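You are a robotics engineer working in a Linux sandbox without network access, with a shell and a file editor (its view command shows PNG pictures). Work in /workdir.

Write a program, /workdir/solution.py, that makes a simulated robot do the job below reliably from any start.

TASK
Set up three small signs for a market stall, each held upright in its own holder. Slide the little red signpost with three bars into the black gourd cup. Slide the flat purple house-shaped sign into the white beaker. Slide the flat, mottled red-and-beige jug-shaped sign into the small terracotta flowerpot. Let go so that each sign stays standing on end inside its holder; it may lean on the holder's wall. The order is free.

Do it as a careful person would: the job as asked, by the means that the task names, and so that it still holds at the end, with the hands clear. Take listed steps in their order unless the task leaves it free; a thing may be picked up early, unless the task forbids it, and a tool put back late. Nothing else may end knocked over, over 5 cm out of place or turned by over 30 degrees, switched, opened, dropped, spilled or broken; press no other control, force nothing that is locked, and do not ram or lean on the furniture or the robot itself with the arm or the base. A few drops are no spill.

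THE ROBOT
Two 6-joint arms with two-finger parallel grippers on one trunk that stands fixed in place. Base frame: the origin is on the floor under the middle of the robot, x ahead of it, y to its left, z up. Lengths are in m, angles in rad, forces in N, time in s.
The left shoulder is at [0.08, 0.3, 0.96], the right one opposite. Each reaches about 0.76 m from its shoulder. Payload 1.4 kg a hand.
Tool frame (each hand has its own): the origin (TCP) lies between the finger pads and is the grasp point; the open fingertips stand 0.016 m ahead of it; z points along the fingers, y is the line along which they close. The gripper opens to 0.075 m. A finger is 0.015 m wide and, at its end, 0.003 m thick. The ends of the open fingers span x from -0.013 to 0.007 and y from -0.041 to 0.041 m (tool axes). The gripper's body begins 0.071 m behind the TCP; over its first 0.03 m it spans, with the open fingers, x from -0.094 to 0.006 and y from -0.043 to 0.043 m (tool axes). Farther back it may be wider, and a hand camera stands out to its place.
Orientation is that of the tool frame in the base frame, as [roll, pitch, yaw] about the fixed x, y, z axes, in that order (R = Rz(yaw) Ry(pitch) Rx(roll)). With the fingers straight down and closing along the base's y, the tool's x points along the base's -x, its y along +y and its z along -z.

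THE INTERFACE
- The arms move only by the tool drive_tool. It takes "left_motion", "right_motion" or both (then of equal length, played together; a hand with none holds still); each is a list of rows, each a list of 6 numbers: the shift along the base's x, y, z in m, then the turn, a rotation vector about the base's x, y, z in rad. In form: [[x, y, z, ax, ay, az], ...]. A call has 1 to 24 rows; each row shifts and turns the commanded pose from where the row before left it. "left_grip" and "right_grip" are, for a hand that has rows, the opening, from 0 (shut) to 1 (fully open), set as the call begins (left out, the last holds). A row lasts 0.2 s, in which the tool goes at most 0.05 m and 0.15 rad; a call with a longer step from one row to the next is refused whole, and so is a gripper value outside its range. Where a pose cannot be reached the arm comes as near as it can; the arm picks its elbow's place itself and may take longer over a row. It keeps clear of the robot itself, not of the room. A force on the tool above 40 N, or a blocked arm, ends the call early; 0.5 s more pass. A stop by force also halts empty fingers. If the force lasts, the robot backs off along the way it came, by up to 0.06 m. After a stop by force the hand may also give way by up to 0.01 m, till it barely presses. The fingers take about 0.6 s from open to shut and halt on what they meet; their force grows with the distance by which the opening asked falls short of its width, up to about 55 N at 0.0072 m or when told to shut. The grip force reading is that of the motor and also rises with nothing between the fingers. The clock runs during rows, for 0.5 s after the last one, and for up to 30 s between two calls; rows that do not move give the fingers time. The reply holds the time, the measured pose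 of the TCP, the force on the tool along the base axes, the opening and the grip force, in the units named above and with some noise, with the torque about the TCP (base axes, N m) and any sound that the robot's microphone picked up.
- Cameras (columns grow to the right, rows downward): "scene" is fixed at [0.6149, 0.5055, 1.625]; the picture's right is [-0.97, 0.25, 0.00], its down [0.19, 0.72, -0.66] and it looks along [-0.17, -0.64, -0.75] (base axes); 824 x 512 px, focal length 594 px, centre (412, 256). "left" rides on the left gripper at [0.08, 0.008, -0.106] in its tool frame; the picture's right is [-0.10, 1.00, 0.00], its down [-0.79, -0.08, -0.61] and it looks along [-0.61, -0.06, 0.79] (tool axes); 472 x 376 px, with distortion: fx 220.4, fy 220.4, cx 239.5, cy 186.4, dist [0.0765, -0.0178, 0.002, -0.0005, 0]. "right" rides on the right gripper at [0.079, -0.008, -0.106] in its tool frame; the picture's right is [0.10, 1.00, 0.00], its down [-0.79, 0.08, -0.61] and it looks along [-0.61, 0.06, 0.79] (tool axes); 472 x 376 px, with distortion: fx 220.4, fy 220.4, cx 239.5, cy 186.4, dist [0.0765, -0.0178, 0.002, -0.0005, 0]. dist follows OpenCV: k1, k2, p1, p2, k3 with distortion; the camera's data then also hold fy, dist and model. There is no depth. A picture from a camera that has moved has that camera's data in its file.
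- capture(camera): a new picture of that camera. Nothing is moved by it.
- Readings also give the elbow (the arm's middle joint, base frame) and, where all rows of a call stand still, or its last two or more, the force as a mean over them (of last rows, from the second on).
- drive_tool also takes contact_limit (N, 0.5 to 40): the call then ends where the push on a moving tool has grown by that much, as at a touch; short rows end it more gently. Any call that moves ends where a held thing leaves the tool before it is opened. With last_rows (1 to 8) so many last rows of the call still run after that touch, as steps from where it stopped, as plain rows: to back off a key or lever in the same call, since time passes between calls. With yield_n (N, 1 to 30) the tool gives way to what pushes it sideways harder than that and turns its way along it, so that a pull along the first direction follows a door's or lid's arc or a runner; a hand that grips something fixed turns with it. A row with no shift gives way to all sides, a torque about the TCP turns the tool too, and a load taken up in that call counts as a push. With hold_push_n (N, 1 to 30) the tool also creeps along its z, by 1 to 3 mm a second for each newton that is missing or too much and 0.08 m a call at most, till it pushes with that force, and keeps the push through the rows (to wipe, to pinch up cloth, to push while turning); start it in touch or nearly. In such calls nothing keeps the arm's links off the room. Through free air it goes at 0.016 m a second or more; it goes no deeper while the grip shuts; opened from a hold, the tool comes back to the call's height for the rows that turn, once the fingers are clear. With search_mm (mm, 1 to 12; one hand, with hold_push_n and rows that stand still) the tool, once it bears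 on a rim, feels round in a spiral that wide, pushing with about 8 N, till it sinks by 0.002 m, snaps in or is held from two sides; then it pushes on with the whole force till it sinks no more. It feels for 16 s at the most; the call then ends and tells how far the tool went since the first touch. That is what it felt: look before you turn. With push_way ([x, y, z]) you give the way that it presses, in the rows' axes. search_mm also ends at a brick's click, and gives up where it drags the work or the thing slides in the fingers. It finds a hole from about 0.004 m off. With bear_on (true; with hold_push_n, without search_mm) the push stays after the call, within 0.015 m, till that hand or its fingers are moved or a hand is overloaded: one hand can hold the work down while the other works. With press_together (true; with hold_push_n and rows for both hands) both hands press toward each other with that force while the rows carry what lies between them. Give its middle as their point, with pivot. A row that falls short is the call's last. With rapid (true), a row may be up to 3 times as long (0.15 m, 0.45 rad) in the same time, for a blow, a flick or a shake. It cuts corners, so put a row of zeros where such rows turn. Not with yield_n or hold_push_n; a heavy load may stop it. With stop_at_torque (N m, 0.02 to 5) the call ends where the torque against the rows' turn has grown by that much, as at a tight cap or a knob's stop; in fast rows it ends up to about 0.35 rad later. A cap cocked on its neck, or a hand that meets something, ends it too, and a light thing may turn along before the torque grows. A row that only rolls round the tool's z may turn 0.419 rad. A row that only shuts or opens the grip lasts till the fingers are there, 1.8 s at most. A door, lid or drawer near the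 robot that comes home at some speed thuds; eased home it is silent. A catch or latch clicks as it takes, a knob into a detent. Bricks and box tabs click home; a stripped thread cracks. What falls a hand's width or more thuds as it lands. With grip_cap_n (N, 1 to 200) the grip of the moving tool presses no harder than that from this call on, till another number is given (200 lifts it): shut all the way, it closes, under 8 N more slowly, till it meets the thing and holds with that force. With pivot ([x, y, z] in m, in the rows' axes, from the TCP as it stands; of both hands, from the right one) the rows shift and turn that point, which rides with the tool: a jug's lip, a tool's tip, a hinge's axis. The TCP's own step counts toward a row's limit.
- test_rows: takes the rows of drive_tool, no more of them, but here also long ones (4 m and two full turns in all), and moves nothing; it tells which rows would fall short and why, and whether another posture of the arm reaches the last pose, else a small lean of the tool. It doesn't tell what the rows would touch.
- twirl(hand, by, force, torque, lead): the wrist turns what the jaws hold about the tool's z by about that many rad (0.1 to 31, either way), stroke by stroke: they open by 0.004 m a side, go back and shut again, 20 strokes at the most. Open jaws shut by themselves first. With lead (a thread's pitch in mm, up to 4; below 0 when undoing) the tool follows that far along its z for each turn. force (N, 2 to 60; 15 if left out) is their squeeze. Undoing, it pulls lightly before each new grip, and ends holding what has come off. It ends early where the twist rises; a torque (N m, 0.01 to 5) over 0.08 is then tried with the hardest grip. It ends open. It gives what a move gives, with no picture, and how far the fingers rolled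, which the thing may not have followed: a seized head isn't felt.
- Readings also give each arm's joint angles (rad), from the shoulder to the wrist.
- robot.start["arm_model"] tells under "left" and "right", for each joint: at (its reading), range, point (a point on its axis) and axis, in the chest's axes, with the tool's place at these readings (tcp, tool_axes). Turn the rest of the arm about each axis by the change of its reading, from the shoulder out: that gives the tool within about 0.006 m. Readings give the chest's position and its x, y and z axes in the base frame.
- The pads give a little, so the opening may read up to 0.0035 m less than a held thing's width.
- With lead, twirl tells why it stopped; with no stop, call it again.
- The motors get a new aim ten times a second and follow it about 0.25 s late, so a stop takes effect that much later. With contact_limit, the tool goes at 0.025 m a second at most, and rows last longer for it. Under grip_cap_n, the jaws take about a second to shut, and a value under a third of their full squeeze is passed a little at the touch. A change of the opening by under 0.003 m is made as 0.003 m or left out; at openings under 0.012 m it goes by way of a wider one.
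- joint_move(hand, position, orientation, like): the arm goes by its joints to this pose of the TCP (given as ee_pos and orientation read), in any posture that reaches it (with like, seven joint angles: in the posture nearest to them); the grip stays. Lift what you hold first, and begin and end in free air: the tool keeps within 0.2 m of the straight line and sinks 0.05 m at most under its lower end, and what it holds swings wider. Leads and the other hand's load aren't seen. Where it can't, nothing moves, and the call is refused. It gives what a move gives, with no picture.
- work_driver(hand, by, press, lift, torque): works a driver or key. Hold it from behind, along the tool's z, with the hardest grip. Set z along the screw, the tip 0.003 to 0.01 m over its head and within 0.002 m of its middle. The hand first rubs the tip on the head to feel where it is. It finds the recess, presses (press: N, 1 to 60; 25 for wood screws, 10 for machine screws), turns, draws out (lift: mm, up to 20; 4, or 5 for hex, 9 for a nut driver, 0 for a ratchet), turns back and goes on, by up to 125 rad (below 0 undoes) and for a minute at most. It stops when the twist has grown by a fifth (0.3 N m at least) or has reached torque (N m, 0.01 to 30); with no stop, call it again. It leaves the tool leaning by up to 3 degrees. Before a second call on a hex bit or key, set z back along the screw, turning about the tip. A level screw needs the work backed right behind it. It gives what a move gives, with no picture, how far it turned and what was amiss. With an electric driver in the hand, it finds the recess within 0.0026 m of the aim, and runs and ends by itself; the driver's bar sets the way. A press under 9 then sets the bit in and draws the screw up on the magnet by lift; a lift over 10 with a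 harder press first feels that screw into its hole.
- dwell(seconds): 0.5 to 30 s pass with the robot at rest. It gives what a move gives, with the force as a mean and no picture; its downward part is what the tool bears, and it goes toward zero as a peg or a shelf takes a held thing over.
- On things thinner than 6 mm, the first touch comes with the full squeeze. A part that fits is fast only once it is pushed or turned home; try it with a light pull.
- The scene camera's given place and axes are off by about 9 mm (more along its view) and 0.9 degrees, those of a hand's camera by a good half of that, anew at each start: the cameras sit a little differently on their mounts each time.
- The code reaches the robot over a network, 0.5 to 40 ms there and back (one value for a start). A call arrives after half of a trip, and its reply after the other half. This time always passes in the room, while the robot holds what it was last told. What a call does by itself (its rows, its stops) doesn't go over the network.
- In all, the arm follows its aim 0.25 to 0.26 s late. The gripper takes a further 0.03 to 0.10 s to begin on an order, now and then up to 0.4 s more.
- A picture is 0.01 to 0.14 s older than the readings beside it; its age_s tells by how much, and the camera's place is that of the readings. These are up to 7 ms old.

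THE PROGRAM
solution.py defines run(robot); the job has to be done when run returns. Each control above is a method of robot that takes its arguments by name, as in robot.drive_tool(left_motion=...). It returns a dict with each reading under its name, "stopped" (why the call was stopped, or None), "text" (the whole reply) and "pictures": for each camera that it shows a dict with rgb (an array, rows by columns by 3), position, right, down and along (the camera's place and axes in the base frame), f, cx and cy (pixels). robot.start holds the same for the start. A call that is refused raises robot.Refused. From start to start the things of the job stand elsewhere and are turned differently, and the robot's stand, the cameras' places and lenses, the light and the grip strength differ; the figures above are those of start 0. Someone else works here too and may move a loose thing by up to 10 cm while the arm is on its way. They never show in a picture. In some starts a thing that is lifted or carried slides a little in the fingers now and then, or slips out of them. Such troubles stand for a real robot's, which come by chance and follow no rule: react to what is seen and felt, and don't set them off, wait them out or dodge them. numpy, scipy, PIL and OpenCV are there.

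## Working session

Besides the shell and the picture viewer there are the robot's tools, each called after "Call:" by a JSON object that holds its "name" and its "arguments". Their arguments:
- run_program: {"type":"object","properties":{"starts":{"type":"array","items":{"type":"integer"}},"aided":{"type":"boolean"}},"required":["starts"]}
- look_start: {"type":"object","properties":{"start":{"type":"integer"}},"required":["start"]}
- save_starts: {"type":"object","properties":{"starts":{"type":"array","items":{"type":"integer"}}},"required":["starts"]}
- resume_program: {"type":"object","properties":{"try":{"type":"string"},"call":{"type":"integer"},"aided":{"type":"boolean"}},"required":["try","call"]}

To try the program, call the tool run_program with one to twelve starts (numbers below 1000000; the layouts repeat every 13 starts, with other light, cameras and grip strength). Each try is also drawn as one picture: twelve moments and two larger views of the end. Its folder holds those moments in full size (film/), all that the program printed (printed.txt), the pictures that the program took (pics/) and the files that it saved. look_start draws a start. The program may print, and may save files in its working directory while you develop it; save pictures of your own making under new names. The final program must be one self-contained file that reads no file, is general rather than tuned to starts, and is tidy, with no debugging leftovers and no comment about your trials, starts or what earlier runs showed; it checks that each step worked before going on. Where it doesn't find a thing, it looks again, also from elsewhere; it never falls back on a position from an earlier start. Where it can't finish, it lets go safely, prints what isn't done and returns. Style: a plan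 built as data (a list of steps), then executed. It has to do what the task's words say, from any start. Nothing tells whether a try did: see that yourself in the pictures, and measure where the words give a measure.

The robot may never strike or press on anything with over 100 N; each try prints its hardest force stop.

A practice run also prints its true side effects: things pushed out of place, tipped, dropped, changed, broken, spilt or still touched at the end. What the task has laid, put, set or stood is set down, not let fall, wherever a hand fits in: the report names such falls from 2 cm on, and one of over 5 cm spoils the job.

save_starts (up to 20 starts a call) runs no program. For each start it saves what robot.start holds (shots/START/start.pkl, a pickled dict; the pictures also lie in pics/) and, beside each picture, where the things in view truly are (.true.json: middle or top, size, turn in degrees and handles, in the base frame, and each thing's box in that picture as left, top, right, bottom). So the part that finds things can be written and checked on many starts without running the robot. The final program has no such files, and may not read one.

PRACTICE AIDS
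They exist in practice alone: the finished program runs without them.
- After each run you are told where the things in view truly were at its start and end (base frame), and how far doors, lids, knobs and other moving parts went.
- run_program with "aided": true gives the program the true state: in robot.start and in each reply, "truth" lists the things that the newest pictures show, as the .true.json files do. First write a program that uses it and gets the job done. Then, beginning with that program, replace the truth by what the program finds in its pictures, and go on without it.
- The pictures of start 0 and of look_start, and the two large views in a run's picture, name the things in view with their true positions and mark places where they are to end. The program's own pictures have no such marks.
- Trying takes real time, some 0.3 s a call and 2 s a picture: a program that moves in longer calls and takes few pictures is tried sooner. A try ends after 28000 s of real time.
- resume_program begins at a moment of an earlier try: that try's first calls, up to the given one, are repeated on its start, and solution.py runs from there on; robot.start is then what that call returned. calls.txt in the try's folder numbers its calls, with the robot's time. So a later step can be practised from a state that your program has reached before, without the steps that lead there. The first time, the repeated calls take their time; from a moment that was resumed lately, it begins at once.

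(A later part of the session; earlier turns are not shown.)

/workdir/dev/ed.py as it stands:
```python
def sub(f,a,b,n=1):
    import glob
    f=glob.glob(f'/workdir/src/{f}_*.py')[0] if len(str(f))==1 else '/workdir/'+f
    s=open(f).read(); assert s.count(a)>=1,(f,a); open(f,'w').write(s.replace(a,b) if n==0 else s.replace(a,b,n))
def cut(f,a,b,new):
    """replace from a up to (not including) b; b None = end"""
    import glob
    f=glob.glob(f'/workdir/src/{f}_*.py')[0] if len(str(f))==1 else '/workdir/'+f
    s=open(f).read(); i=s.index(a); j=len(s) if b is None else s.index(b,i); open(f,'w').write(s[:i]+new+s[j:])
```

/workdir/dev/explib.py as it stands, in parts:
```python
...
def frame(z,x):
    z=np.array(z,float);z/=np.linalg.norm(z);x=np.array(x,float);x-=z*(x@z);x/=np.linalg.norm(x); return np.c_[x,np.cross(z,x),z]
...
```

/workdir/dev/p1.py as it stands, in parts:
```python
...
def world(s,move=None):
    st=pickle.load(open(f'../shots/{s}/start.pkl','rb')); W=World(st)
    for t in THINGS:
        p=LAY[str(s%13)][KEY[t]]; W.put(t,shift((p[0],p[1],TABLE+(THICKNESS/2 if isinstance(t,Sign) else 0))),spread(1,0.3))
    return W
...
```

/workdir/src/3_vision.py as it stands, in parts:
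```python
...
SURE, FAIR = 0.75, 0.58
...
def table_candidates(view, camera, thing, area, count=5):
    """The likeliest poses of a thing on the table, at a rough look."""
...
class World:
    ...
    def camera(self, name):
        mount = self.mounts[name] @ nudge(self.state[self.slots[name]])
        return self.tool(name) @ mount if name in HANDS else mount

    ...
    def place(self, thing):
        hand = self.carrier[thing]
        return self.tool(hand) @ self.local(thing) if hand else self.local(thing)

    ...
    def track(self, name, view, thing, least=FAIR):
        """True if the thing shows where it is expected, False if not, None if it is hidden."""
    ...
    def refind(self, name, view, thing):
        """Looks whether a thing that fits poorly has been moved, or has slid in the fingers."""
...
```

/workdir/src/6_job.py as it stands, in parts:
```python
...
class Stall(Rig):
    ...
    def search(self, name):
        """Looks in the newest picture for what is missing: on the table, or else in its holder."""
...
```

```bash
cd /workdir; cat src/3_vision.py
```

```text
# ---------------------------------------------------------------- pictures

# Edges and paint are the shares of a thing's outline and colour that a fit has found.
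Fit = namedtuple("Fit", "frame information pull edges paint stem")
SURE, FAIR = 0.75, 0.58


class View:
    """One picture, with maps of its edges and colours."""
    WAYS = 8

    def __init__(self, picture):
        self.focal = picture["f"]
        self.scale = np.array([picture["f"], picture.get("fy", picture["f"])])
        self.centre = np.array([picture["cx"], picture["cy"]]) - 0.5
        self.distortion = picture.get("dist", np.zeros(5))
        rgb = picture["rgb"].astype(np.float32)
        self.size = np.array(rgb.shape[1::-1])
        tone = cv2.GaussianBlur(16 * np.sqrt(rgb + 8), (0, 0), 0.6)
        mix = np.float32([(0.33, 0.33, 0.33), (1.0, -1.0, 0), (0.58, 0.58, -1.16)])
        self.tone = cv2.transform(tone, mix)
        logs = np.log(cv2.GaussianBlur(rgb, (0, 0), 0.8) + 6)
        self.hues = cv2.transform(logs, np.float32([(1, -1, 0), (0, -1, 1), (1 / 3,) * 3]))
        soft = cv2.GaussianBlur(self.tone, (0, 0), 0.8)
        gx, gy = cv2.Sobel(soft, -1, 1, 0) / 8, cv2.Sobel(soft, -1, 0, 1) / 8
        xx, xy, yy = (gx * gx).sum(2), (gx * gy).sum(2), (gy * gy).sum(2)
        slopes = [np.sqrt(np.abs(c * c * xx + 2 * c * s * xy + s * s * yy)) for c, s, _ in
                  heading(np.arange(self.WAYS) * np.pi / self.WAYS).astype(np.float32)]
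        self.edges = np.array([
            cv2.blur((across - slopes[k - self.WAYS // 2]).clip(0) / (across + 4), (2, 2))
            for k, across in enumerate(slopes)])
        self.paints = {}

    def project(self, points):
        """Pixels of points in the camera's frame; those out of its cone land far outside."""
        depth = points[..., 2]
        x, y = np.moveaxis(points[..., :2] / np.maximum(depth, 0.01)[..., None], -1, 0)
        k1, k2, p1, p2, k3 = self.distortion
        square = np.minimum(x * x + y * y, 2.5)
        bulge = 1 + square * (k1 + square * (k2 + square * k3))
        flat = np.stack([x * bulge + 2 * p1 * x * y + p2 * (square + 2 * x * x),
                         y * bulge + 2 * p2 * x * y + p1 * (square + 2 * y * y)], -1)
        return np.where((depth > 0.01)[..., None], flat * self.scale + self.centre, -1e4)

    def shows(self, pixels, border=4):
        return ((pixels > border) & (pixels < self.size - border)).all(-1)

    def cells(self, pixels):
        cells = (pixels + 0.5).astype(np.int32).clip(0, self.size - 1)
        return cells[..., 1], cells[..., 0]

    def edge_strength(self, pixels, normals):
        ways = np.round(np.arctan2(normals[..., 1], normals[..., 0]) / np.pi * self.WAYS).astype(int)
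        return self.edges[(ways % self.WAYS, *self.cells(pixels))]

    def likeness(self, paint):
        """For each pixel, from 0 to 1: has it this colour rather than the table's?"""
        if id(paint) not in self.paints:
            own, wood = (np.exp(-0.5 * (((self.hues - c.mean) / c.spread) ** 2).sum(2))
                         for c in (paint, WOOD))
            self.paints[id(paint)] = own / (own + wood * (paint is not WOOD) + 0.03)
        return self.paints[id(paint)]

    def linearise(self, frame, points):
        """Pixels of a thing's points, and their change with a nudge of the thing."""
        pixels = self.project(apply(frame, points))
        slopes = [(self.project(apply(frame @ nudge(step), points)) - pixels) / 1e-5
                  for step in np.eye(6) * 1e-5]
        return pixels, np.stack(slopes, -1)

    def nearest_edges(self, pixels, normals, blur):
        """Offset along each normal to the edge there, and a weight for its contrast."""
        steps = np.arange(-2 * blur - 2, 2 * blur + 2.1, 0.5)
        lines = pixels[:, None] + steps[:, None] * normals[:, None]
        sideways = (normals[:, ::-1] * (1, -1))[:, None]
        tones = sum(cv2.remap(self.tone, (lines + k * sideways).astype(np.float32), None,
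                              cv2.INTER_CUBIC, borderMode=cv2.BORDER_REPLICATE) for k in (-1, 0, 1))
        slope = np.linalg.norm(tones[:, 2:] - tones[:, :-2], axis=2) / 3
        before, here, after = slope[:, :-2], slope[:, 1:-1], slope[:, 2:]
        merit = ((here >= before) & (here > after)) * np.minimum(here, 25) * np.exp(
            -0.5 * (steps[2:-2] / blur) ** 2)
        best = np.arange(len(pixels)), merit.argmax(1)
        a, b, c = before[best], here[best], after[best]
        offsets = steps[2:-2][best[1]] + (0.25 * (a - c) / np.minimum(a - 2 * b + c, -1e-6)).clip(-1, 1)
        return offsets, (merit[best] > 0) * ((b - 2) / 6).clip(0, 1)


def visible_outline(view, thing, frame, blockers):
    """The part of a thing's outline that the view shows, and its share of the whole."""
    back = inverse(frame)
    whole = thing.outline(back[:3, 3], view.focal)
    points = np.vstack([whole.points, whole.skin])
    local = apply(frame, points)
    seen = view.shows(view.project(local))
    if isinstance(thing, Sign):
        for solid in thing.solids:
            seen &= ~solid.hides(points, back[:3, 3], -0.3 * MM)
    own = view.shows(view.project(local), -1e3) if not seen.any() else seen.copy()
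    for solid, place, mouth in blockers:
        inside, eye = apply(inverse(place), local), inverse(place)[:3, 3]
        hidden = solid.hides(inside, eye, 1.5 * MM)
        if mouth is not None:
            sight = eye - inside
            at_rim = inside + sight * ((mouth[1] - inside[:, 2]) / sight[:, 2])[:, None]
            within = np.hypot(inside[:, 0], inside[:, 1]) < mouth[0]
            hidden &= ~(within & (np.hypot(at_rim[:, 0], at_rim[:, 1]) < mouth[0] - 3 * MM))
            hidden &= inside[:, 2] < mouth[1]
        seen &= ~hidden
    count = len(whole.points)
    rim, skin = seen[:count], seen[count:]
    share = rim.sum() / max(own[:count].sum(), 0.5 * count)
    return Outline(whole.points[rim], whole.tangents[rim], whole.weights[rim], whole.skin[skin]), share


def image_normals(view, frame, points, tangents):
    along = view.project(apply(frame, points + 1e-4 * tangents)) - view.project(apply(frame, points))
    return unit(along)[..., ::-1] * (1, -1)


def coarse_match(view, thing, frame, doubt, shape):
    """Scans the poses that the doubt allows for the best match of edges and colour."""
    rim = Outline(*(part[::max(1, len(part) // 70)] for part in shape))
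    count = len(rim.points)
    pixels, slopes = view.linearise(frame, np.vstack([rim.points, rim.skin]))
    normals = image_normals(view, frame, rim.points, rim.tangents)
    root = np.linalg.cholesky(doubt)
    moves = slopes @ root
    slide = moves.mean(0)
    _, sizes, modes = np.linalg.svd((moves - slide).reshape(-1, 6), full_matrices=False)
    rungs = (sizes[:3] / np.sqrt(len(pixels)) * 1.2).round().clip(0, (7, 3, 1)).astype(int)
    spread = slide @ slide.T + 0.5 * np.eye(2)
    span = np.minimum(3.5 * np.sqrt(np.diag(spread)), 60)
    stride = max(1.0, np.sqrt(span.prod() / 350))
    slides = box(*(np.arange(-(s // stride), s // stride + 1) * stride for s in span), [0])[:, :2]
    rarity = (slides @ inverse(spread) * slides).sum(1)
    slides, rarity = slides[rarity < 14], rarity[rarity < 14]
    best_score, best_move = -np.inf, None
    for amounts in box(*(np.linspace(-2.4, 2.4, 2 * r + 1) if r else [0] for r in rungs)):
        bent = (moves - slide) @ (amounts @ modes[:3])
        tried = pixels + bent + slides[:, None]
        scores = view.edge_strength(tried[:, :count], normals) @ rim.weights / rim.weights.sum()
        if len(rim.skin):
            scores += 0.4 * view.likeness(thing.paint)[view.cells(tried[:, count:])].mean(1)
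        scores -= 0.005 * (rarity + amounts @ amounts)
        if scores.max() > best_score:
            best_score, best_move = scores.max(), bent + slides[scores.argmax()]
    moves = moves.reshape(-1, 6)
    return root @ np.linalg.solve(moves.T @ moves + 2 * np.eye(6), moves.T @ best_move.ravel())


def fit_outline(view, thing, expected, doubt, blockers, least_share=0.3):
    """Fits a thing's pose in the camera's frame. Gives None if too little of it is in sight."""
    shape, share = visible_outline(view, thing, expected, blockers)
    if share < least_share or len(shape.points) < 20:
        return None
    step, prior = coarse_match(view, thing, expected, doubt, shape), inverse(doubt)
    for index, blur in enumerate((2.5, 2.0, 2.0, 1.5, 1.5, 1.0, 1.0, 1.0)):
        frame = expected @ nudge(step)
        if index in (0, 3):
            shape, _ = visible_outline(view, thing, frame, blockers)
            if len(shape.points) < 15:
                return None
        pixels, slopes = view.linearise(frame, shape.points)
        normals = image_normals(view, frame, shape.points, shape.tangents)
        slopes = np.einsum("na,nak->nk", normals, slopes)
        offsets, contrast = view.nearest_edges(pixels, normals, blur)
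        slack = thing.model_error * view.focal / np.linalg.norm(frame[:3, 3])
        noise = np.hypot(0.4, slack)
        weights = shape.weights * contrast / (1 + (offsets / np.hypot(0.6 * blur, slack)) ** 2)
        weights *= min(0.3, 25 / shape.weights.sum()) / noise ** 2
        information = slopes.T @ (weights[:, None] * slopes)
        step += np.linalg.solve(information + prior, slopes.T @ (weights * offsets) - prior @ step)
    frame = expected @ nudge(step)
    found = (np.abs(offsets) < 0.6 + noise) * contrast
    paint = 1.0
    if len(shape.skin):
        paint = view.likeness(thing.paint)[view.cells(view.project(apply(frame, shape.skin)))].mean()
    stem = 0.0
    if thing.twin is not None:
        stem = (found - 0.35) @ (shape.weights * (shape.points[:, 1] < thing.board_edge))
    return Fit(frame, information, prior @ step, np.average(found, weights=shape.weights), paint, stem)


def table_candidates(view, camera, thing, area, count=5):
    """The likeliest poses of a thing on the table, at a rough look."""
    to_camera = inverse(camera)

    def share(paint, points):
        pixels = view.project(apply(to_camera, points))
        return (view.likeness(paint)[view.cells(pixels)] * view.shows(pixels, 0)).mean(-1)

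    lying = isinstance(thing, Sign)
    spots = box(*(np.arange(low, high, 0.004) for low, high in zip(*area)), [thing.level])[:, None]
    core = box((-0.01, 0, 0.01), (-0.01, 0, 0.01), [0 if lying else thing.height / 2])
    ring = heading(np.arange(24) * np.pi / 12)
    spots = spots[share(thing.paint, spots + core) > 0.2]
    spots = spots[share(WOOD, spots + 0.065 * ring) > 0.2]
    if not len(spots):
        return []
    if lying:
        spots = spots[np.argsort(-share(thing.paint, spots + core))[:1500]]
        yaws = np.arange(36) * 10 * DEG
        inside, around = (
            np.transpose([share(thing.paint, spots + points[::2] @ turn(Z * yaw).T) for yaw in yaws])
            for points in (thing.inner, thing.surround))
        scores = inside - 0.8 * around
    else:
        yaws = np.zeros(1)
        fraction, z, _ = box((-0.8, -0.4, 0, 0.4, 0.8), np.arange(10, 75, 10) * MM, [0]).T
        across = unit(np.cross(spots - camera[:3, 3], Z))
        wall = spots + across * (fraction * thing.girth(z))[:, None] + Z * z[:, None]
        rim = spots + ring * (thing.radius + thing.mouth) / 2 + Z * thing.height
        edges = view.edge_strength(view.project(apply(to_camera, rim)),
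                                   image_normals(view, to_camera, rim, np.cross(Z, ring)))
        scores = (edges.mean(1) + 0.5 * share(thing.paint, wall)
                  + 0.3 * share(WOOD, spots + 0.06 * ring) - 0.4)[:, None]
    found = []
    while len(found) < count and scores.max() > 0.15:
        spot, yaw = np.unravel_index(scores.argmax(), scores.shape)
        found.append(pose(turn(Z * yaws[yaw]), spots[spot, 0]))
        near = np.linalg.norm(spots[:, 0] - spots[spot, 0], axis=1) < 0.02
        scores[np.ix_(near, np.cos(yaws - yaws[yaw]) > 0.8)] = 0
    return found


# ---------------------------------------------------------------- what is known

def camera_pose(picture):
    axes = np.c_[picture["right"], picture["down"], picture["along"]]
    return pose(Rotation.from_matrix(axes).as_matrix(), picture["position"])


def read_pose(reply, hand):
    return pose(Rotation.from_euler("xyz", reply[hand + "_orientation"]).as_matrix(),
                reply[hand + "_ee_pos"])


def spread(shifts, turns):
    """A covariance of nudges from standard deviations in mm and degrees."""
    return np.diag(np.r_[np.ones(3) * shifts * MM, np.ones(3) * turns * DEG] ** 2)


def picture_doubt(view, frame):
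    """What no single picture can settle about a pose, since edges are found with some bias."""
    distance = np.linalg.norm(frame[:3, 3])
    pixel, sight = distance / view.focal, frame[:3, 3] @ frame[:3, :3] / distance
    share = 0.7 * pixel / 0.06
    doubt = spread(0.2 * pixel / MM, 1.5 * share / DEG)
    doubt[:3, :3] += np.outer(sight, sight) * (share * distance) ** 2
    return doubt


class World:
    """A Kalman filter over the things' poses and the errors of arms and cameras.

    A joint's true angle differs from its reading by an offset, by a give under load,
    by terms that go with the angle and by a rest that changes as the joint moves.
    """
    JOINT_DOUBT = np.outer((1.5, 1.0, 0.8, 0.8, 0.25), np.ones(6)).ravel() * DEG

    def __init__(self, start):
        self.arms = {hand: Arm(start, hand) for hand in HANDS}
        self.mounts = {name: camera_pose(picture) for name, picture in start["pictures"].items()}
        blocks = {"scene": spread((5.5, 5.5, 10), 0.8)}
        for hand in HANDS:
            self.mounts[hand] = inverse(read_pose(start, hand)) @ self.mounts[hand]
            blocks[hand] = spread((3, 3, 5.5), 0.5)
            blocks[hand, "joints"] = np.diag(self.JOINT_DOUBT ** 2)
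        blocks.update({thing: np.zeros((6, 6)) for thing in THINGS})
        ends = np.cumsum([len(block) for block in blocks.values()])
        self.slots = {key: slice(end - len(blocks[key]), end) for key, end in zip(blocks, ends)}
        self.state, self.doubt = np.zeros(ends[-1]), np.zeros((ends[-1], ends[-1]))
        for key, block in blocks.items():
            self.loosen(key, block)
        self.anchors, self.carrier, self.stem_seen = {}, {}, {}
        self.joints, self.openings = {}, {}
        self.casts = {name: np.zeros((1, 3)) for name in self.mounts}
        self.read(start)

    def read(self, reply):
        for hand, arm in self.arms.items():
            joints = arm.solve(read_pose(reply, hand))[0][0]
            moved = np.abs(joints - self.joints.get(hand, joints))
            kept = np.exp(-(moved + 0.15 * moved.max()) / 0.5)
            rest = np.arange(len(self.state))[self.slots[hand, "joints"]][-6:]
            self.state[rest] *= kept
            self.doubt[rest] *= kept[:, None]
            self.doubt[:, rest] *= kept
            self.doubt[rest, rest] += (1 - kept ** 2) * self.JOINT_DOUBT[-6:] ** 2
            self.joints[hand], self.openings[hand] = joints, reply[hand + "_gripper_width"]

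    def loosen(self, key, doubt):
        self.doubt[self.slots[key], self.slots[key]] += doubt

    def put(self, thing, frame, doubt, carrier=None):
        """Starts a thing's estimate afresh, in the room or in a hand's frame."""
        slot = self.slots[thing]
        self.state[slot], self.doubt[slot], self.doubt[:, slot] = 0, 0, 0
        self.loosen(thing, doubt)
        self.anchors[thing], self.carrier[thing] = frame, carrier

    def grasp(self, sign, hand, pinched):
        """Moves a sign's estimate into the frame of the hand that has just pinched it.

        The pads centre the sign and lay its pinched axis along their line of closing.
        """
        local = inverse(self.tool(hand)) @ self.place(sign)
        axis = local[:3, :3] @ pinched
        local = pose(turn(np.cross(axis, Y) * np.sign(axis[1]))) @ local
        if pinched.any():
            local[1, 3] = 0
        self.put(sign, local, np.zeros((6, 6)), hand)
        self.loosen(sign, self.play(sign, 2, 2, firm=0.4 if pinched.any() else 1))

    def play(self, thing, shifts, turns, firm=0.1):
        """The doubt from a thing's sliding (mm) and turning (degrees) on the table or in a grip."""
        if not self.carrier[thing]:
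            return spread(shifts * (X + Y), turns * Z * isinstance(thing, Sign))
        local = self.local(thing)
        slopes = np.transpose([step_of(inverse(local) @ nudge(step) @ local) / 1e-5
                               for step in np.eye(6) * 1e-5])
        return slopes @ spread(shifts * (X + firm * Y + Z), turns * (firm * (X + Z) + Y)) @ slopes.T

    def unsettle(self, *things):
        for thing in things:
            self.loosen(thing, self.play(thing, 1.2, 1.5))

    def forget(self, thing):
        self.anchors.pop(thing, None)
        self.carrier.pop(thing, None)

    def joint_errors(self, hand, joints):
        arm = self.arms[hand]
        away = joints - arm.at
        terms = np.array([np.ones(6), arm.loads(joints) - arm.loads(arm.at), np.sin(away),
                          1 - np.cos(away), np.ones(6)])
        return (terms * self.state[self.slots[hand, "joints"]].reshape(-1, 6)).sum(0)

    def true_joints(self, hand):
        return self.joints[hand] + self.joint_errors(hand, self.joints[hand])

    def tool(self, hand):
        return self.arms[hand].tool(self.true_joints(hand))

    def camera(self, name):
        mount = self.mounts[name] @ nudge(self.state[self.slots[name]])
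        return self.tool(name) @ mount if name in HANDS else mount

    def local(self, thing):
        return self.anchors[thing] @ nudge(self.state[self.slots[thing]])

    def place(self, thing):
        hand = self.carrier[thing]
        return self.tool(hand) @ self.local(thing) if hand else self.local(thing)

    def held_by(self, hand):
        return next((thing for thing, carrier in self.carrier.items() if carrier == hand), None)

    def arm_body(self, hand):
        return self.arms[hand].body(self.true_joints(hand), self.openings[hand])

    def view(self, name, picture):
        """Prepares a picture, with the camera's colour cast, as the table shows it, taken out."""
        view = View(picture)
        spots = box(np.arange(0.44, 0.66, 0.015), np.arange(-0.35, 0.35, 0.015), [TABLE])
        pixels = view.project(apply(inverse(self.camera(name)), spots))
        casts = view.hues[view.cells(pixels[view.shows(pixels)])] - WOOD.mean
        wooden = (np.abs(casts) < 3 * WOOD.spread).all(1)
        self.casts[name] = np.vstack([self.casts[name], casts[wooden]])
        view.hues -= np.median(self.casts[name], axis=0) * (1, 1, 0.5)
        return view

    def blockers(self, name, thing):
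        """What may hide a thing from a camera, posed in that camera's frame."""
        back = inverse(self.camera(name))
        parts = [(solid, back @ frame, None) for hand in HANDS for solid, frame in self.arm_body(hand)
                 if hand != name or solid not in PALM[2:]]
        for other in self.anchors:
            if other is not thing:
                mouth = (other.mouth, other.height) if isinstance(other, Holder) else None
                parts += [(solid, back @ self.place(other), mouth) for solid in other.solids]
        return parts

    def expect(self, name, thing):
        """A thing's pose in a camera's frame, and how each entry of the state nudges it."""
        own, keys = thing is OPEN_FINGERS, {name}
        if not own:
            keys |= {thing} | {(hand, "joints") for hand in HANDS
                               if (hand == name) != (hand == self.carrier[thing])}

        def relation():
            return inverse(self.camera(name)) @ (self.tool(name) if own else self.place(thing))

        frame, slopes = relation(), np.zeros((6, len(self.state)))
        back = inverse(frame)
        for key in keys:
            for index in range(self.slots[key].start, self.slots[key].stop):
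                self.state[index] += 1e-5
                slopes[:, index] = step_of(back @ relation()) / 1e-5
                self.state[index] -= 1e-5
        return frame, slopes

    def match(self, name, view, thing, play=0.0, variant=np.eye(4), least_share=0.3):
        expected, slopes = self.expect(name, thing)
        doubt = slopes @ self.doubt @ slopes.T + picture_doubt(view, expected) + play
        blockers = [] if thing is OPEN_FINGERS else self.blockers(name, thing)
        return fit_outline(view, thing, expected @ variant, doubt, blockers, least_share)

    def absorb(self, name, view, thing, fit):
        change = np.zeros(len(self.state))
        for _ in range(2):
            expected, slopes = self.expect(name, thing)
            doubt = slopes @ self.doubt @ slopes.T + picture_doubt(view, expected)
            gain = self.doubt @ slopes.T @ inverse(np.eye(6) + fit.information @ doubt)
            surprise = slopes @ change - step_of(inverse(fit.frame) @ expected)
            self.state -= change
            change = gain @ (fit.information @ surprise + fit.pull)
            self.state += change
        self.doubt -= gain @ fit.information @ slopes @ self.doubt
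        self.doubt = (self.doubt + self.doubt.T) / 2

    def track(self, name, view, thing, least=FAIR):
        """True if the thing shows where it is expected, False if not, None if it is hidden."""
        fit = self.match(name, view, thing)
        if fit is None:
            return None
        if fit.edges < least or fit.paint < 0.25:
            return False
        if thing.twin is not None and not self.carrier[thing]:
            twin = self.match(name, view, thing, self.play(thing, 2, 2), thing.twin)
            if twin and twin.edges > SURE and twin.stem > max(fit.stem, self.stem_seen[thing] / 2) + 4:
                self.settle(thing, self.place(thing) @ thing.twin)
                fit = twin
            self.stem_seen[thing] = max(self.stem_seen[thing], fit.stem)
        self.absorb(name, view, thing, fit)
        return True

    def settle(self, thing, frame):
        """Starts afresh with a thing that rests on the table, roughly in this pose."""
        level = pose(turn(Z * np.arctan2(frame[1, 0], frame[0, 0])), (*frame[:2, 3], thing.level))
        self.put(thing, level, spread((60, 60, 0.2), (0.2, 0.2, 30 * isinstance(thing, Sign) + 0.1)))
        self.stem_seen[thing] = 0

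    def search(self, name, view, thing, area, least=0.7):
        """Looks for a thing on the table, between two corners."""
        lying = isinstance(thing, Sign)
        frames = table_candidates(view, self.camera(name), thing, area)
        if thing.twin is not None:
            frames += [frame @ thing.twin for frame in frames]
        blockers, back = self.blockers(name, thing), inverse(self.camera(name))
        others = [self.place(other) for other in self.anchors
                  if other is not thing and not self.carrier[other]]
        rough, found = spread((6, 6, 4), (1, 1, 8 * lying + 0.1)), []
        for frame in frames:
            if all(np.linalg.norm((other - frame)[:2, 3]) > 0.04 for other in others):
                fit = fit_outline(view, thing, back @ frame, rough, blockers, least_share=0.5)
                if fit and fit.edges > least and fit.paint > 0.3 + 0.2 * lying:
                    found.append((fit.edges * fit.paint + 0.02 * fit.stem, frame, fit))
        if found:
            _, frame, fit = max(found, key=lambda entry: entry[0])
            self.settle(thing, frame)
            self.absorb(name, view, thing, fit)
        return bool(found)

    def refind(self, name, view, thing):
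        """Looks whether a thing that fits poorly has been moved, or has slid in the fingers."""
        fit = self.match(name, view, thing)
        least = max(SURE, fit.edges + 0.12 if fit else 0)
        if not self.carrier[thing]:
            return self.search(name, view, thing, self.place(thing)[:2, 3] + [[-0.13], [0.13]], least)
        play = self.play(thing, 6, 10)
        fit = self.match(name, view, thing, play, least_share=0.55)
        if not fit or fit.edges < least or abs(unit(inverse(fit.frame)[:3, 3])[2]) < 0.35:
            return False
        self.loosen(thing, play)
        self.absorb(name, view, thing, fit)
        return True

    def shows_standing(self, name, view, sign, yaws):
        """Whether a picture shows a sign on end in its holder, turned by one of these angles."""
        holder, back = JOBS[sign], inverse(self.camera(name))
        foot, blockers = apply(self.place(holder), Z * holder.seat), self.blockers(name, sign)
        fits = (fit_outline(view, sign, back @ sign.upright(foot, yaw, lean * DEG), spread(4, 6),
                            blockers, least_share=0.1)
                for yaw in yaws for lean in (0, -12, 12, -24, 24))
        return any(fit and fit.edges > SURE and fit.paint > 0.2 for fit in fits)
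```

```bash
cd /workdir; cat src/5_rig.py src/6_job.py
```

```text
# ---------------------------------------------------------------- moving and looking

class Rig:
    """The robot, moved by its true poses and watched through its cameras."""
    STILL = [0.0] * 6
    SQUEEZE = 30
    LEVEL = np.array([1, 1, 0.35])

    def __init__(self, robot):
        self.robot, self.world = robot, World(robot.start)
        self.lead = {hand: np.zeros(6) for hand in HANDS}
        self.views = {name: self.world.view(name, picture)
                      for name, picture in robot.start["pictures"].items()}

    def drive(self, hand, rows, **options):
        try:
            reply = self.robot.drive_tool(**{hand + "_motion": rows}, **options)
        except self.robot.Refused as refusal:
            raise Trouble(f"the {hand} arm refuses: {refusal}") from refusal
        self.world.read(reply)
        return reply["stopped"]

    def open(self, hand, opening):
        if abs(self.world.openings[hand] - opening) > 3 * MM:
            self.drive(hand, [self.STILL], **{hand + "_grip": opening / FULL_OPENING})

    def pinch(self, hand):
        """Shuts the fingers and gives the width at which they come to rest."""
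        self.drive(hand, [self.STILL] * 6, grip_cap_n=self.SQUEEZE, **{hand + "_grip": 0.0})
        return self.world.openings[hand]

    def follow(self, hand, waypoints):
        """Moves through true joint angles, aiming ahead by the play that friction gives each joint."""
        world, arm = self.world, self.world.arms[hand]
        pace = 0.7 if world.held_by(hand) else 1.0
        here, lead = world.joints[hand], self.lead[hand]
        aims = [here + lead]
        for goal in waypoints:
            goal = goal - world.joint_errors(hand, goal)
            moving = np.abs(goal - here) > 0.1 * DEG
            lead = np.where(moving, np.sign(goal - here) * arm.play(goal), lead)
            tools = [arm.tool(joints) for joints in np.linspace(here, goal, 11)]
            steps = np.array([base_step(a, b) for a, b in itertools.pairwise(tools)]).reshape(-1, 2, 3)
            count = int(10 * (np.linalg.norm(steps, axis=2) / (0.028, 0.1)).max() / pace) + 1
            aims += list(np.linspace(here, goal, count + 1)[1:] + lead)
            here = goal
        aims.append(aims[-1])
        for first in range(0, len(aims) - 1, 24):
            part = aims[first:first + 25]
            stopped = self.drive(hand, [base_step(arm.tool(a), arm.tool(b)).tolist()
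                                        for a, b in itertools.pairwise(part)])
            lag, play = part[-1] - world.joints[hand], arm.play(part[-1])
            self.lead[hand] = lag.clip(-play, play)
            if stopped:
                self.lead[hand] *= 0
                raise Trouble(f"the {hand} arm was stopped: {stopped}")
            if np.abs(lag).max() > 8 * DEG:
                relief = base_step(arm.tool(part[-1]), arm.tool(world.joints[hand]))
                self.drive(hand, [(relief / 12).tolist()] * 12)
                raise Trouble(f"the {hand} arm does not get through")
        sign = world.held_by(hand)
        if sign and world.openings[hand] < 2 * MM:
            raise Trouble(f"the {sign.name} has slipped out")

    def joints_for(self, hand, tools):
        joints, slack = self.world.arms[hand].solve(tools)
        if slack.min() < -0.02:
            raise Trouble(f"the {hand} arm cannot reach there")
        return joints

    def miss(self, hand, goal, weights=1.0):
        step = base_step(self.world.tool(hand), goal)
        return max(np.linalg.norm(weights * step[:3]), 0.08 * np.linalg.norm(step[3:]))

    def glide(self, hand, goal):
        """Moves the tool in a straight line. Since the arm is soft, it bears on what it meets."""
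        tool = self.world.tool(hand)
        step = base_step(tool, goal)
        shares = np.linspace(0, 1, int(self.miss(hand, goal) / 0.015) + 2)[1:]
        self.follow(hand, self.joints_for(hand, np.array([
            pose(turn(share * step[3:]) @ tool[:3, :3], tool[:3, 3] + share * step[:3])
            for share in shares])))

    def slide(self, hand, goal, tolerance=2 * MM, weights=1.0):
        """Brings the tool to a pose in free air, and corrects it till it is within the tolerance.

        In free air the misses cancel out; against something beside or below they add up.
        """
        held_back = np.zeros(3)
        for _ in range(4):
            if self.miss(hand, goal, weights) < tolerance:
                return
            self.glide(hand, goal)
            held_back += base_step(self.world.tool(hand), goal)[:3]
            if np.linalg.norm(held_back.clip(None, (1, 1, 0))) > 0.014:
                raise Trouble(f"the {hand} hand is blocked")

    def look(self, *names, focus=()):
        """Takes pictures and gives the things that they show. The clearest fits count first."""
        world, seen, doubtful = self.world, set(), []
        before = {thing: world.place(thing)[:3, 3] for thing in world.anchors}
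        world.unsettle(*focus)
        for name in names:
            picture = self.robot.capture(camera=name)["pictures"][name]
            view = self.views[name] = world.view(name, picture)
            eye = world.camera(name)[:3, 3]
            distances = {thing: np.linalg.norm(place - eye) for thing, place in before.items()}
            for thing in sorted(distances, key=distances.get):
                if name == "scene" or distances[thing] < 0.55:
                    verdict = world.track(name, view, thing, SURE)
                    if verdict:
                        seen.add(thing)
                    elif verdict is not None and (name == "scene" or thing in focus):
                        doubtful.append((name, thing))
        for name, thing in doubtful:
            view = self.views[name]
            if (world.track(name, view, thing, SURE) or world.refind(name, view, thing)
                    or world.track(name, view, thing)):
                seen.add(thing)
        for thing, place in before.items():
            if not world.carrier[thing] and np.linalg.norm(world.place(thing)[:3, 3] - place) > 0.012:
                raise Trouble(f"the {thing.name} has moved")
        return seen


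# ---------------------------------------------------------------- the job

class Stall(Rig):
    """Makes the plan, carries out its steps, and starts afresh where one goes wrong."""
    SWEEP = ((0.03, 0.03, 60), (0.03, 0.2, 60), (0.12, 0.1, 50), (0, 0.3, 60), (-0.08, 0.1, 70))

    def __init__(self, robot):
        super().__init__(robot)
        for hand in HANDS:
            self.world.track(hand, self.views[hand], OPEN_FINGERS)
        for thing in THINGS:
            self.world.search("scene", self.views["scene"], thing, [(0.26, -0.5), (0.78, 0.5)])
        self.planner = Planner(self.world)
        self.left_to_do, self.setbacks = list(JOBS), 0
        self.at_holder, self.given_up = set(), set()
        lift, lean = shift((-0.03, 0, 0.13)), pose(turn(-Y * 15 * DEG))
        self.ways_out = {hand: [lift @ self.world.tool(hand) @ lean] for hand in HANDS}

    # ---- getting about

    def travel(self, hand, joints):
        self.withdraw(hand)
        if np.abs(joints - self.world.true_joints(hand)).max() > 3 * DEG:
            self.follow(hand, self.planner.path(hand, joints))

    def travel_to(self, hand, tool):
        self.travel(hand, self.joints_for(hand, tool)[0])

    def park(self, hand):
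        self.travel(hand, self.planner.parked[hand])

    def withdraw(self, hand):
        """Takes a hand out of close quarters by the way that was kept for it."""
        while self.ways_out[hand]:
            self.glide(hand, self.ways_out[hand].pop(0))

    def see(self, things, *names):
        """Looks afresh at things that may have slid a little."""
        seen = self.look(*names, focus=things)
        for thing in things:
            if thing not in seen:
                raise Trouble(f"cannot see the {thing.name}")

    def inspect(self, hand, spot, elevation=40 * DEG, distance=0.3):
        """Brings an empty hand to where its camera looks at a spot."""
        self.withdraw(hand)
        self.open(hand, FULL_OPENING)
        self.travel(hand, self.planner.viewpoint(
            hand, spot, lambda _, up, away: (up - elevation) ** 2 + 5 * abs(away - distance),
            in_the_way=self.world.arm_body(OTHER[hand])))

    # ---- finding things

    def wanted(self):
        return [thing for thing in THINGS if thing in JOBS.values() or thing in self.left_to_do]

    def missing(self):
        return {thing for thing in self.wanted() if thing not in self.world.anchors}

    def search(self, name):
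        """Looks in the newest picture for what is missing: on the table, or else in its holder."""
        world, view = self.world, self.views[name]
        for thing in sorted(self.missing(), key=THINGS.index):
            if world.search(name, view, thing, self.planner.area):
                self.at_holder.discard(thing)
                self.given_up.discard(thing)
            elif thing in self.at_holder and JOBS[thing] in world.anchors:
                if world.shows_standing(name, view, thing, np.arange(0, 180, 30) * DEG):
                    self.left_to_do.remove(thing)

    def survey(self, spots, elevation):
        """Looks at the table with each empty hand, which has a spot of its own."""
        for hand, spot in zip(HANDS, spots):
            if not self.world.held_by(hand):
                with suppress(Trouble):
                    self.inspect(hand, spot, elevation * DEG)
                    self.look("scene")
                with suppress(Trouble):
                    self.look(hand)
                self.world.track(hand, self.views[hand], OPEN_FINGERS)
                self.search(hand)
                self.park(hand)

    def locate(self):
        """Makes sure of the places of all the things that are still needed."""
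        world = self.world
        with suppress(Trouble):
            self.look("scene")
        for thing in self.wanted():
            if thing in world.anchors and not world.carrier[thing]:
                if world.track("scene", self.views["scene"], thing) is False:
                    world.forget(thing)
        self.search("scene")
        for sign in (self.at_holder & self.missing()) - self.given_up:
            if JOBS[sign] in world.anchors:
                self.survey([apply(world.place(JOBS[sign]), Z * JOBS[sign].height)] * 2, 55)
        for ahead, aside, elevation in self.SWEEP:
            if self.missing() - self.given_up:
                self.survey(self.planner.spots(ahead, aside), elevation)
        self.given_up |= self.missing()

    # ---- the steps

    def approach(self, sign, hand, hold, opening):
        """Brings a hand just above its hold on a lying sign, and gives that hold's pose."""
        world = self.world

        def swoop():
            return self.planner.swoop(hand, world.place(sign) @ hold.frame)

        self.park(OTHER[hand])
        self.withdraw(hand)
        self.open(hand, opening)
        self.look("scene")
        self.travel_to(hand, swoop()[0])
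        self.see([sign], "scene", hand)
        if self.planner.swoop_cost(sign, hand, swoop()[2], opening) == np.inf:
            raise Trouble(f"no room to reach the {sign.name} this way")
        self.ways_out[hand] = list(swoop()[1::-1])
        for _ in range(3):
            self.slide(hand, swoop()[1], weights=self.LEVEL)
            self.see([sign], hand)
            if self.miss(hand, swoop()[1], self.LEVEL) < 3 * MM:
                return swoop()[2]
        raise Trouble(f"cannot get a steady sight of the {sign.name}")

    def pick(self, sign, hand, hold):
        """Pinches a lying sign by its edges, with the fingertips on the table, and lifts it."""
        world = self.world
        tool = self.approach(sign, hand, hold, loose(hold.width))
        self.slide(hand, shift(Z * 2 * MM) @ tool, weights=self.LEVEL)
        self.see([sign], hand)
        tool = shift(-Z * 2 * MM) @ world.place(sign) @ hold.frame
        self.glide(hand, tool)
        if self.miss(hand, tool) > 2.5 * MM:
            self.glide(hand, tool)
        if abs(self.pinch(hand) - hold.width) > 6 * MM:
            raise Trouble(f"the {hand} hand missed the {sign.name}")
        world.grasp(sign, hand, 0 * Y)
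        self.withdraw(hand)
        self.see([sign], hand)

    def drag(self, sign, hand, hold, way):
        """Rakes a sign over the table with the fingertips."""
        tool = self.approach(sign, hand, hold, hold.width)
        goal, stroke = self.world.place(sign)[:3, 3] + way, way + RAKE_GAP * unit(way)
        self.slide(hand, shift(Z * 2 * MM) @ tool, weights=self.LEVEL)
        self.glide(hand, shift(-Z * 5 * MM) @ tool)
        self.ways_out[hand] = list(self.planner.swoop(hand, shift(way) @ tool)[1::-1])
        self.glide(hand, shift(stroke) @ self.world.tool(hand))
        self.world.forget(sign)
        self.park(hand)
        self.locate()
        if sign in self.missing() or np.linalg.norm(self.world.place(sign)[:3, 3] - goal) > 0.025:
            raise Trouble(f"the {sign.name} has not come along")

    def hand_over(self, sign, hand, hold, meeting):
        """Lets a hand take a sign, by its faces, from the other one."""
        world, giver = self.world, OTHER[hand]
        self.park(hand)
        self.travel_to(giver, meeting @ inverse(world.local(sign)))
        self.open(hand, loose(hold.width))
        self.travel_to(hand, world.place(sign) @ hold.frame @ back(STANDOFF))
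        self.see([sign], giver, hand)
        given = self.planner.hold_on(sign)
        if self.planner.pass_cost(sign, given, hold) == np.inf:
            raise Trouble(f"no room for the {hand} hand on the {sign.name}")
        self.slide(hand, world.place(sign) @ hold.frame @ back(STANDOFF), 3 * MM)
        self.ways_out[hand] = [world.tool(hand)]
        for distance in (STANDOFF / 2, 0):
            self.slide(hand, world.place(sign) @ hold.frame @ back(distance), 2.5 * MM)
            self.see([sign], hand)
        self.slide(hand, world.place(sign) @ hold.frame)
        if not 2.5 * MM < self.pinch(hand) < THICKNESS + 3 * MM:
            raise Trouble(f"the {hand} hand missed the {sign.name}")
        world.grasp(sign, hand, Z)
        self.ways_out = {hand: [], giver: [world.tool(giver) @ back(STANDOFF)]}
        self.open(giver, loose(given.width))
        self.withdraw(giver)
        self.see([sign], giver, hand)

    def insert(self, sign, hand, yaw):
        """Lowers a sign into its holder while the other hand watches, and lets go."""
        world, planner, holder, watcher = self.world, self.planner, JOBS[sign], OTHER[hand]

        def tool_at(height):
            return planner.lowered(sign, hand, planner.hold_on(sign), yaw, height, CANTS)

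        self.park(watcher)
        self.look("scene")
        top = holder.height + HEADROOM
        self.travel_to(hand, tool_at(top))
        self.open(watcher, FULL_OPENING)
        self.travel(watcher, planner.watchpoint(sign, hand, planner.hold_on(sign), yaw))
        self.see([holder, sign], watcher, hand)
        if planner.insert_cost(sign, hand, planner.hold_on(sign), yaw, under_way=True) == np.inf:
            raise Trouble(f"no room to lower the {sign.name} as it is held")
        self.slide(hand, tool_at(top), weights=self.LEVEL)
        self.ways_out[hand] = [tool_at(top)]
        self.at_holder.add(sign)
        for height in np.linspace(holder.height + 4 * MM, holder.seat + 14 * MM, 4):
            self.slide(hand, tool_at(height), weights=self.LEVEL)
            world.unsettle(sign)
            self.see([holder], watcher, hand)
            self.slide(hand, tool_at(height), weights=self.LEVEL)
        self.glide(hand, tool_at(holder.seat))
        if self.miss(hand, tool_at(holder.seat)) > 3 * MM:
            self.glide(hand, tool_at(holder.seat))
        self.let_go(sign, hand, [world.tool(hand) @ back(STANDOFF)])
        self.look(watcher, hand, "scene", focus=[holder])
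        if not any(world.shows_standing(name, view, sign, [yaw]) for name, view in self.views.items()):
            raise Trouble(f"cannot see the {sign.name} in the {holder.name}")
        self.left_to_do.remove(sign)

    def lay(self, sign, hand):
        """Sets a held sign down on the table."""
        self.park(OTHER[hand])
        tool = self.planner.resting_place(sign, hand)
        above = shift(Z * STANDOFF) @ tool
        self.travel_to(hand, above)
        self.ways_out[hand] = [above]
        self.glide(hand, tool)
        flat = self.planner.hold_on(sign).width > 2 * THICKNESS
        self.let_go(sign, hand, [above if flat else tool @ back(STANDOFF)])

    def let_go(self, sign, hand, way_out):
        self.ways_out[hand] = way_out
        self.open(hand, loose(self.world.openings[hand]))
        self.world.forget(sign)
        self.withdraw(hand)

    def recover(self):
        """Frees both hands from close quarters, and finds out whether a sign is still held."""
        world = self.world
        for hand in HANDS:
            if world.held_by(hand) and self.pinch(hand) < 2 * MM:
                world.forget(world.held_by(hand))
            if not world.held_by(hand):
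                self.open(hand, loose(world.openings[hand]))
        for hand in sorted(HANDS, key=lambda hand: bool(world.held_by(hand))):
            self.withdraw(hand)
        for hand in HANDS:
            if not world.held_by(hand):
                self.park(hand)

    # ---- the whole

    def plan(self):
        """The list of steps for every sign for which a way is found; a held sign comes first."""
        world = self.world
        routes = {sign: self.planner.route(sign) for sign in self.left_to_do
                  if sign in world.anchors and JOBS[sign] in world.anchors}
        for hand in HANDS:
            sign = world.held_by(hand)
            if sign and (sign not in routes or not routes[sign].steps or self.setbacks > 2):
                return [Lay(sign, hand)]
        order = sorted(routes, key=lambda sign: (not world.carrier[sign], routes[sign].cost))
        steps = [step for sign in order for step in routes[sign].steps]
        for sign in order:
            steps = steps or self.planner.best_drag(sign)
        return steps

    def carry_out(self, steps):
        skills = {Drag: self.drag, Pick: self.pick, Pass: self.hand_over,
                  Insert: self.insert, Lay: self.lay}
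        for step in steps:
            try:
                skills[type(step)](*step)
            except Trouble:
                self.planner.failed.append(step)
                self.setbacks += 1
                raise
            self.setbacks = 0

    def work(self):
        surveyed = False
        for _ in range(20):
            try:
                self.recover()
                if not surveyed:
                    self.survey(self.planner.spots(0.05, 0.08), 45)
                    self.planner, surveyed = Planner(self.world), True
                self.locate()
                steps = self.plan()
                self.carry_out(steps)
                if not steps or not self.left_to_do:
                    break
            except Trouble as trouble:
                print(f"Planning again: {trouble}.")

    def finish(self):
        """Leaves nothing in the hands, and the hands clear."""
        for hand in HANDS:
            with suppress(Trouble):
                self.recover()
                if self.world.held_by(hand):
                    self.lay(self.world.held_by(hand), hand)
                    self.park(hand)


def run(robot):
    stall = Stall(robot)
    stall.work()
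    stall.finish()
    for sign in stall.left_to_do:
        print(f"Not done: the {sign.name} does not stand in the {JOBS[sign].name}.")
```

```bash
cd /workdir/dev; python3 - <<'E'
from ed import *
sub(5,'''            if (world.track(name, view, thing, SURE) or world.refind(name, view, thing)
                    or world.track(name, view, thing)):
                seen.add(thing)
''','''            in_place = thing in seen and not world.carrier[thing]
            if (world.track(name, view, thing, SURE)
                    or (not in_place and world.refind(name, view, thing))
                    or world.track(name, view, thing)):
                seen.add(thing)
''')
sub(3,'''    def search(self, name, view, thing, area, least=0.7):
        """Looks for a thing on the table, between two corners."""
        lying = isinstance(thing, Sign)
        frames = table_candidates(view, self.camera(name), thing, area)
''','''    def search(self, name, view, thing, area, least=0.7, radius=np.inf):
        """Looks for a thing on the table, between two corners and within a radius of their middle."""
        lying = isinstance(thing, Sign)
        frames = [frame for frame in table_candidates(view, self.camera(name), thing, area)
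                  if np.linalg.norm(frame[:2, 3] - np.mean(area, axis=0)) < radius]
''')
sub(3,'''            return self.search(name, view, thing, self.place(thing)[:2, 3] + [[-0.13], [0.13]], least)
''','''            area = self.place(thing)[:2, 3] + [[-0.13], [0.13]]
            return self.search(name, view, thing, area, least, radius=0.125)
''')
E
cd ..; cat dev/hooks.py; cat dev/brief.sh; ls; ls runs 2>/dev/null | tail -15
```

```text
# ======== development hooks
import pickle as _pickle, time as _time, traceback as _tb
np.set_printoptions(suppress=True, linewidth=200, precision=1)
_K = {SIGNPOST: 'post', HOUSE: 'house', JUG: 'jug', GOURD: 'gourd', BEAKER: 'beaker', POT: 'pot', OPEN_FINGERS: 'fin'}
_TN = {SIGNPOST: 'signpost magnet', HOUSE: 'house magnet', JUG: 'jug magnet', GOURD: 'mate gourd', BEAKER: 'wine-stained beaker', POT: 'seedling pot'}
_LOG = open('log.txt', 'w'); _S = {'n': 0, 'clock': 0, 'stall': None, 'fits': [], 'truth': None}; _REC = []
def _log(*a): print(f"[{_S['n']:3d} {_S['clock']:5.1f}]", *a, file=_LOG, flush=True)
class _Robot:
    def __init__(s, r): s.r = r; s.start = r.start; s.Refused = r.Refused; _REC.append(('start', r.start))
    def __getattr__(s, k):
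        def f(**kw):
            out = getattr(s.r, k)(**kw); _S['n'] += 1; _S['clock'] = out.get('clock', _S['clock'])
            if out.get('truth') and k == 'capture': _S['truth'] = out['truth']
            _REC.append((k, kw, {a: b for a, b in out.items() if a != 'text'}))
            if k == 'drive_tool':
                h = 'left' if 'left_motion' in kw else 'right'; _S['last'] = out
                if out['stopped']: _log('STOP', out['text'][:400])
            return out
        return f
def _wrap(cls, name, after=None, before=None):
    f = getattr(cls, name)
    def g(self, *a, **k):
        if before: before(self, *a, **k)
        try: r = f(self, *a, **k)
        finally:
            if after and name == 'look': after(self, None, *a, **k)
        if after and name != 'look': after(self, r, *a, **k)
        return r
    setattr(cls, name, g)
def _draw(W, name, view, rgb, z=2):
    im = cv2.resize(np.ascontiguousarray(rgb[..., ::-1]), None, fx=z, fy=z, interpolation=cv2.INTER_CUBIC); bk = inverse(W.camera(name))
    for t in W.anchors:
        f = bk @ W.place(t); sh, _ = visible_outline(view, t, f, W.blockers(name, t))
        for p in view.project(apply(f, sh.points)): cv2.circle(im, tuple((((p + .5) * z - .5) * 16).astype(int).tolist()), 9, (0, 255, 0), -1, cv2.LINE_AA, 4)
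    return im
def _after_match(W, fit, name, view, thing, play=None, variant=None, **k):
    if fit is not None:
        d = step_of(inverse(W.expect(name, thing)[0]) @ fit.frame)
        _S['fits'].append(f"{name[0]}:{_K[thing]}{'' if play is None else '~' if variant is None else '@'} {np.linalg.norm(d[:3])*1e3:.1f}/{np.linalg.norm(d[3:])/DEG:.1f} e{fit.edges:.2f} p{fit.paint:.2f}" + (f" v{fit.stem:.0f}" if thing.twin is not None else '') + ('!' if fit.edges < .58 or fit.paint < .25 else ''))
_wrap(World, 'match', _after_match)
def _truth(thing):
    T = _S['truth']; T = T['things'] if isinstance(T, dict) else T
    return next((t for t in T or [] if t['name'] == _TN[thing] and 'centre' in t), None)
def _after_look(R, _, *names, **k_):
    W = R.world; _log('look', ' | '.join(_S['fits'])); _S['fits'] = []
    caps = [r for r in _REC if r[0] == 'capture'][-len(names):]
    for k, (name, c) in enumerate(zip(names, caps)):
        if name != 'scene': cv2.imwrite(f"o{_S['n']-len(names)+1+k:03d}_{name}.jpg", _draw(W, name, R.views[name], c[2]['pictures'][name]['rgb']))
    for sign in JOBS:
        if W.carrier.get(sign) and _S['truth']:
            a, b = _truth(sign), _truth(JOBS[sign])
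            if a and b and JOBS[sign] in W.anchors:
                est = (W.place(sign)[:3, 3] - W.place(JOBS[sign])[:3, 3]) * 1e3; tru = (np.array(a['centre']) - [*b['centre'][:2], TABLE]) * 1e3
                _log('   rel est', est, 'true', tru, 'tilt', a['tilt'], 'foot', a['foot_top_z'])
_wrap(Rig, 'look', _after_look)
def _after_slide(R, _, hand, goal, tol=np.inf):
    d = base_step(R.world.tool(hand), goal)
    if _S['n'] > _S['n0']: _log('glide', hand[0], d[:3] * 1e3, d[3:] / DEG, 'F', _S['last'][hand + '_wrist_force'])
_wrap(Rig, 'glide', _after_slide, lambda *a, **k: _S.update(n0=_S['n']))
_wrap(Rig, 'pinch', lambda R, w, hand: _log('pinch', hand, round(w * 1e3, 1), _S['last'][hand + '_finger_force'], 'F', _S['last'][hand + '_wrist_force']))
_wrap(Planner, 'path', lambda P, r, hand, goal: _log('path', hand, len(r), 'to', P.world.arms[hand].tool(goal)[:3, 3] * 100))
_wrap(World, 'search', lambda W, r, name, v, t, *a, **k: _log('search', name, _K[t], r, r and W.place(t)[:2, 3] * 1e3))
_wrap(World, 'grasp', lambda W, r, s, h, p: _log('grasp', _K[s], h, 'tcp in sign', (inverse(W.local(s))[:3, 3] - s.foot) * 1e3))
def _show(step):
    if isinstance(step, Insert): return f"insert {_K[step.sign]} {step.hand} yaw{step.yaw/DEG:.0f}"
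    if isinstance(step, Lay): return f"lay {_K[step.sign]} {step.hand}"
    f = step.hold.frame; p = (f[:3, 3] - step.sign.foot) * 1e3
    if isinstance(step, Drag): return f"drag {_K[step.sign]} {step.hand} dir{f[:3,2]*10} cam{f[2,0]:+.1f} way{step.way*1e3}"
    if isinstance(step, Pick): return f"pick {_K[step.sign]} {step.hand} {p} tilt{np.arcsin(f[1,2])/DEG:.0f} cam{f[1,0]:+.0f}"
    return f"pass {_K[step.sign]} {step.hand} {p} a{np.arctan2(f[1,2],f[0,2])/DEG:.0f} at{step.meeting[:3,3]*100}"
_wrap(Stall, 'plan', lambda S, r: _log('PLAN', ' ; '.join(map(_show, r))))
for _n, _c in (('pick', Pick), ('hand_over', Pass), ('insert', Insert), ('lay', Lay), ('drag', Drag)):
    _wrap(Stall, _n, None, lambda S, *a, _c=_c: _log('=====', _show(_c(*a))))
_wrap(World, 'shows_standing', lambda W, r, name, v, t, y: _log('standing', name, _K[t], r))
_wrap(Stall, '__init__', lambda S, _, r: r.start.get('clock', 0) > 1 and S.ways_out.update({h: [] for h in HANDS if S.world.tool(h)[2, 3] > 1.0}))
_ti = Trouble.__init__
def _tinit(self, *a): _ti(self, *a); ('viewpoint' in a[0]) or _log('TROUBLE', *a)
Trouble.__init__ = _tinit
_MODEL = {'left': {'at': [-0.00524, 0.46373, 0.0, 1.62647, 1.04545, 1.56242, -0.00576], 'range': [[-2.58309, 3.01942], [-1.53589, 2.05949], [0.0, 0.0], [0.03491, 3.05433], [-1.53589, 1.53589], [0.03491, 3.10669], [-2.05949, 2.05949]], 'point': [[0.06, 0.3, -0.0409], [0.08, 0.3001, 0.0], [0.08, 0.3001, 0.0], [0.1981, 0.3007, 0.2361], [0.4406, 0.3019, 0.1666], [0.4805, 0.3022, 0.0928], [0.4412, 0.3017, 0.0573]], 'axis': [[0.0, 0.0, -1.0], [-0.0052, 1.0, 0.0], [0.0, 0.0, 0.0], [-0.0052, 1.0, 0.0], [-0.0052, 1.0, 0.0], [1.0, 0.0052, 0.006], [-0.006, 0.0084, 0.9999]], 'slides': [False, False, False, False, False, False, False], 'tcp': [0.398, 0.3006, -0.074], 'tool_axes':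 [[-1.0, 0.0006, -0.006], [0.0007, 1.0, -0.0084], [0.006, -0.0084, -0.9999]]}, 'right': {'at': [0.00052, 0.46583, 0.0, 1.62874, 1.04371, 1.56608, -0.00332], 'range': [[-2.58309, 3.01942], [-1.53589, 2.05949], [0.0, 0.0], [0.03491, 3.05433], [-1.53589, 1.53589], [0.03491, 3.10669], [-2.05949, 2.05949]], 'point': [[0.06, -0.3, -0.0409], [0.08, -0.3, 0.0], [0.08, -0.3, 0.0], [0.1986, -0.2999, 0.2359], [0.4407, -0.2998, 0.1653], [0.4805, -0.2998, 0.0914], [0.4411, -0.2996, 0.056]], 'axis': [[0.0, 0.0, 1.0], [-0.0005, 1.0, 0.0], [0.0, 0.0, 0.0], [-0.0005, 1.0, 0.0], [-0.0005, 1.0, 0.0], [-1.0, -0.0005, -0.0034], [0.0034, 0.0048, -1.0]], 'slides': [False, False, False, False, False, False, False], 'tcp': [0.3975, -0.2992, -0.0751], 'tool_axes': [[-1.0, -0.0038, -0.0034], [-0.0038, 1.0, 0.0048], [0.0034, 0.0048, -1.0]]}}
_run = run
def run(robot):
    t0 = _time.time()
    if robot.start.get('clock', 0) > 1:
        print('resumed', list(robot.start), list(robot.start.get('pictures', {})))
        robot.start.setdefault('pictures', {})
        for c in ('scene', 'left', 'right'): o = robot.capture(camera=c); robot.start['pictures'].update(o['pictures'])
        robot.start.setdefault('arm_model', _MODEL)
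    try: _run(_Robot(robot))
    except Exception: _log(_tb.format_exc()); print(_tb.format_exc()[-600:])
    _log('END', round(_time.time() - t0), 's real'); _pickle.dump(_REC, open('rec.pkl', 'wb'))
#!/bin/bash
for d in /workdir/runs/$1*; do echo "== $(basename $d)"; grep -E "=====|TROUBLE|STOP|END|Error|File|standing.*True" $d/log.txt | cut -c1-64 | sed -E 's/ +/ /g; s/\[ ?([0-9]+) [0-9.]+\]/\1/; s/===== //; s/ \[.*//; s/standing.*/OK/; s/TROUBLE/!!/' | tr '\n' ';'; echo; done
__pycache__
build.sh
dev
pics
runs
shots
solution.py
src
start0
v
015_start86
015_start88
015_start91
016_start104
016_start112
016_start117
016_start125
016_start132
016_start139
016_start145
016_start151
016_start157
016_start161
016_start167
016_start172
```

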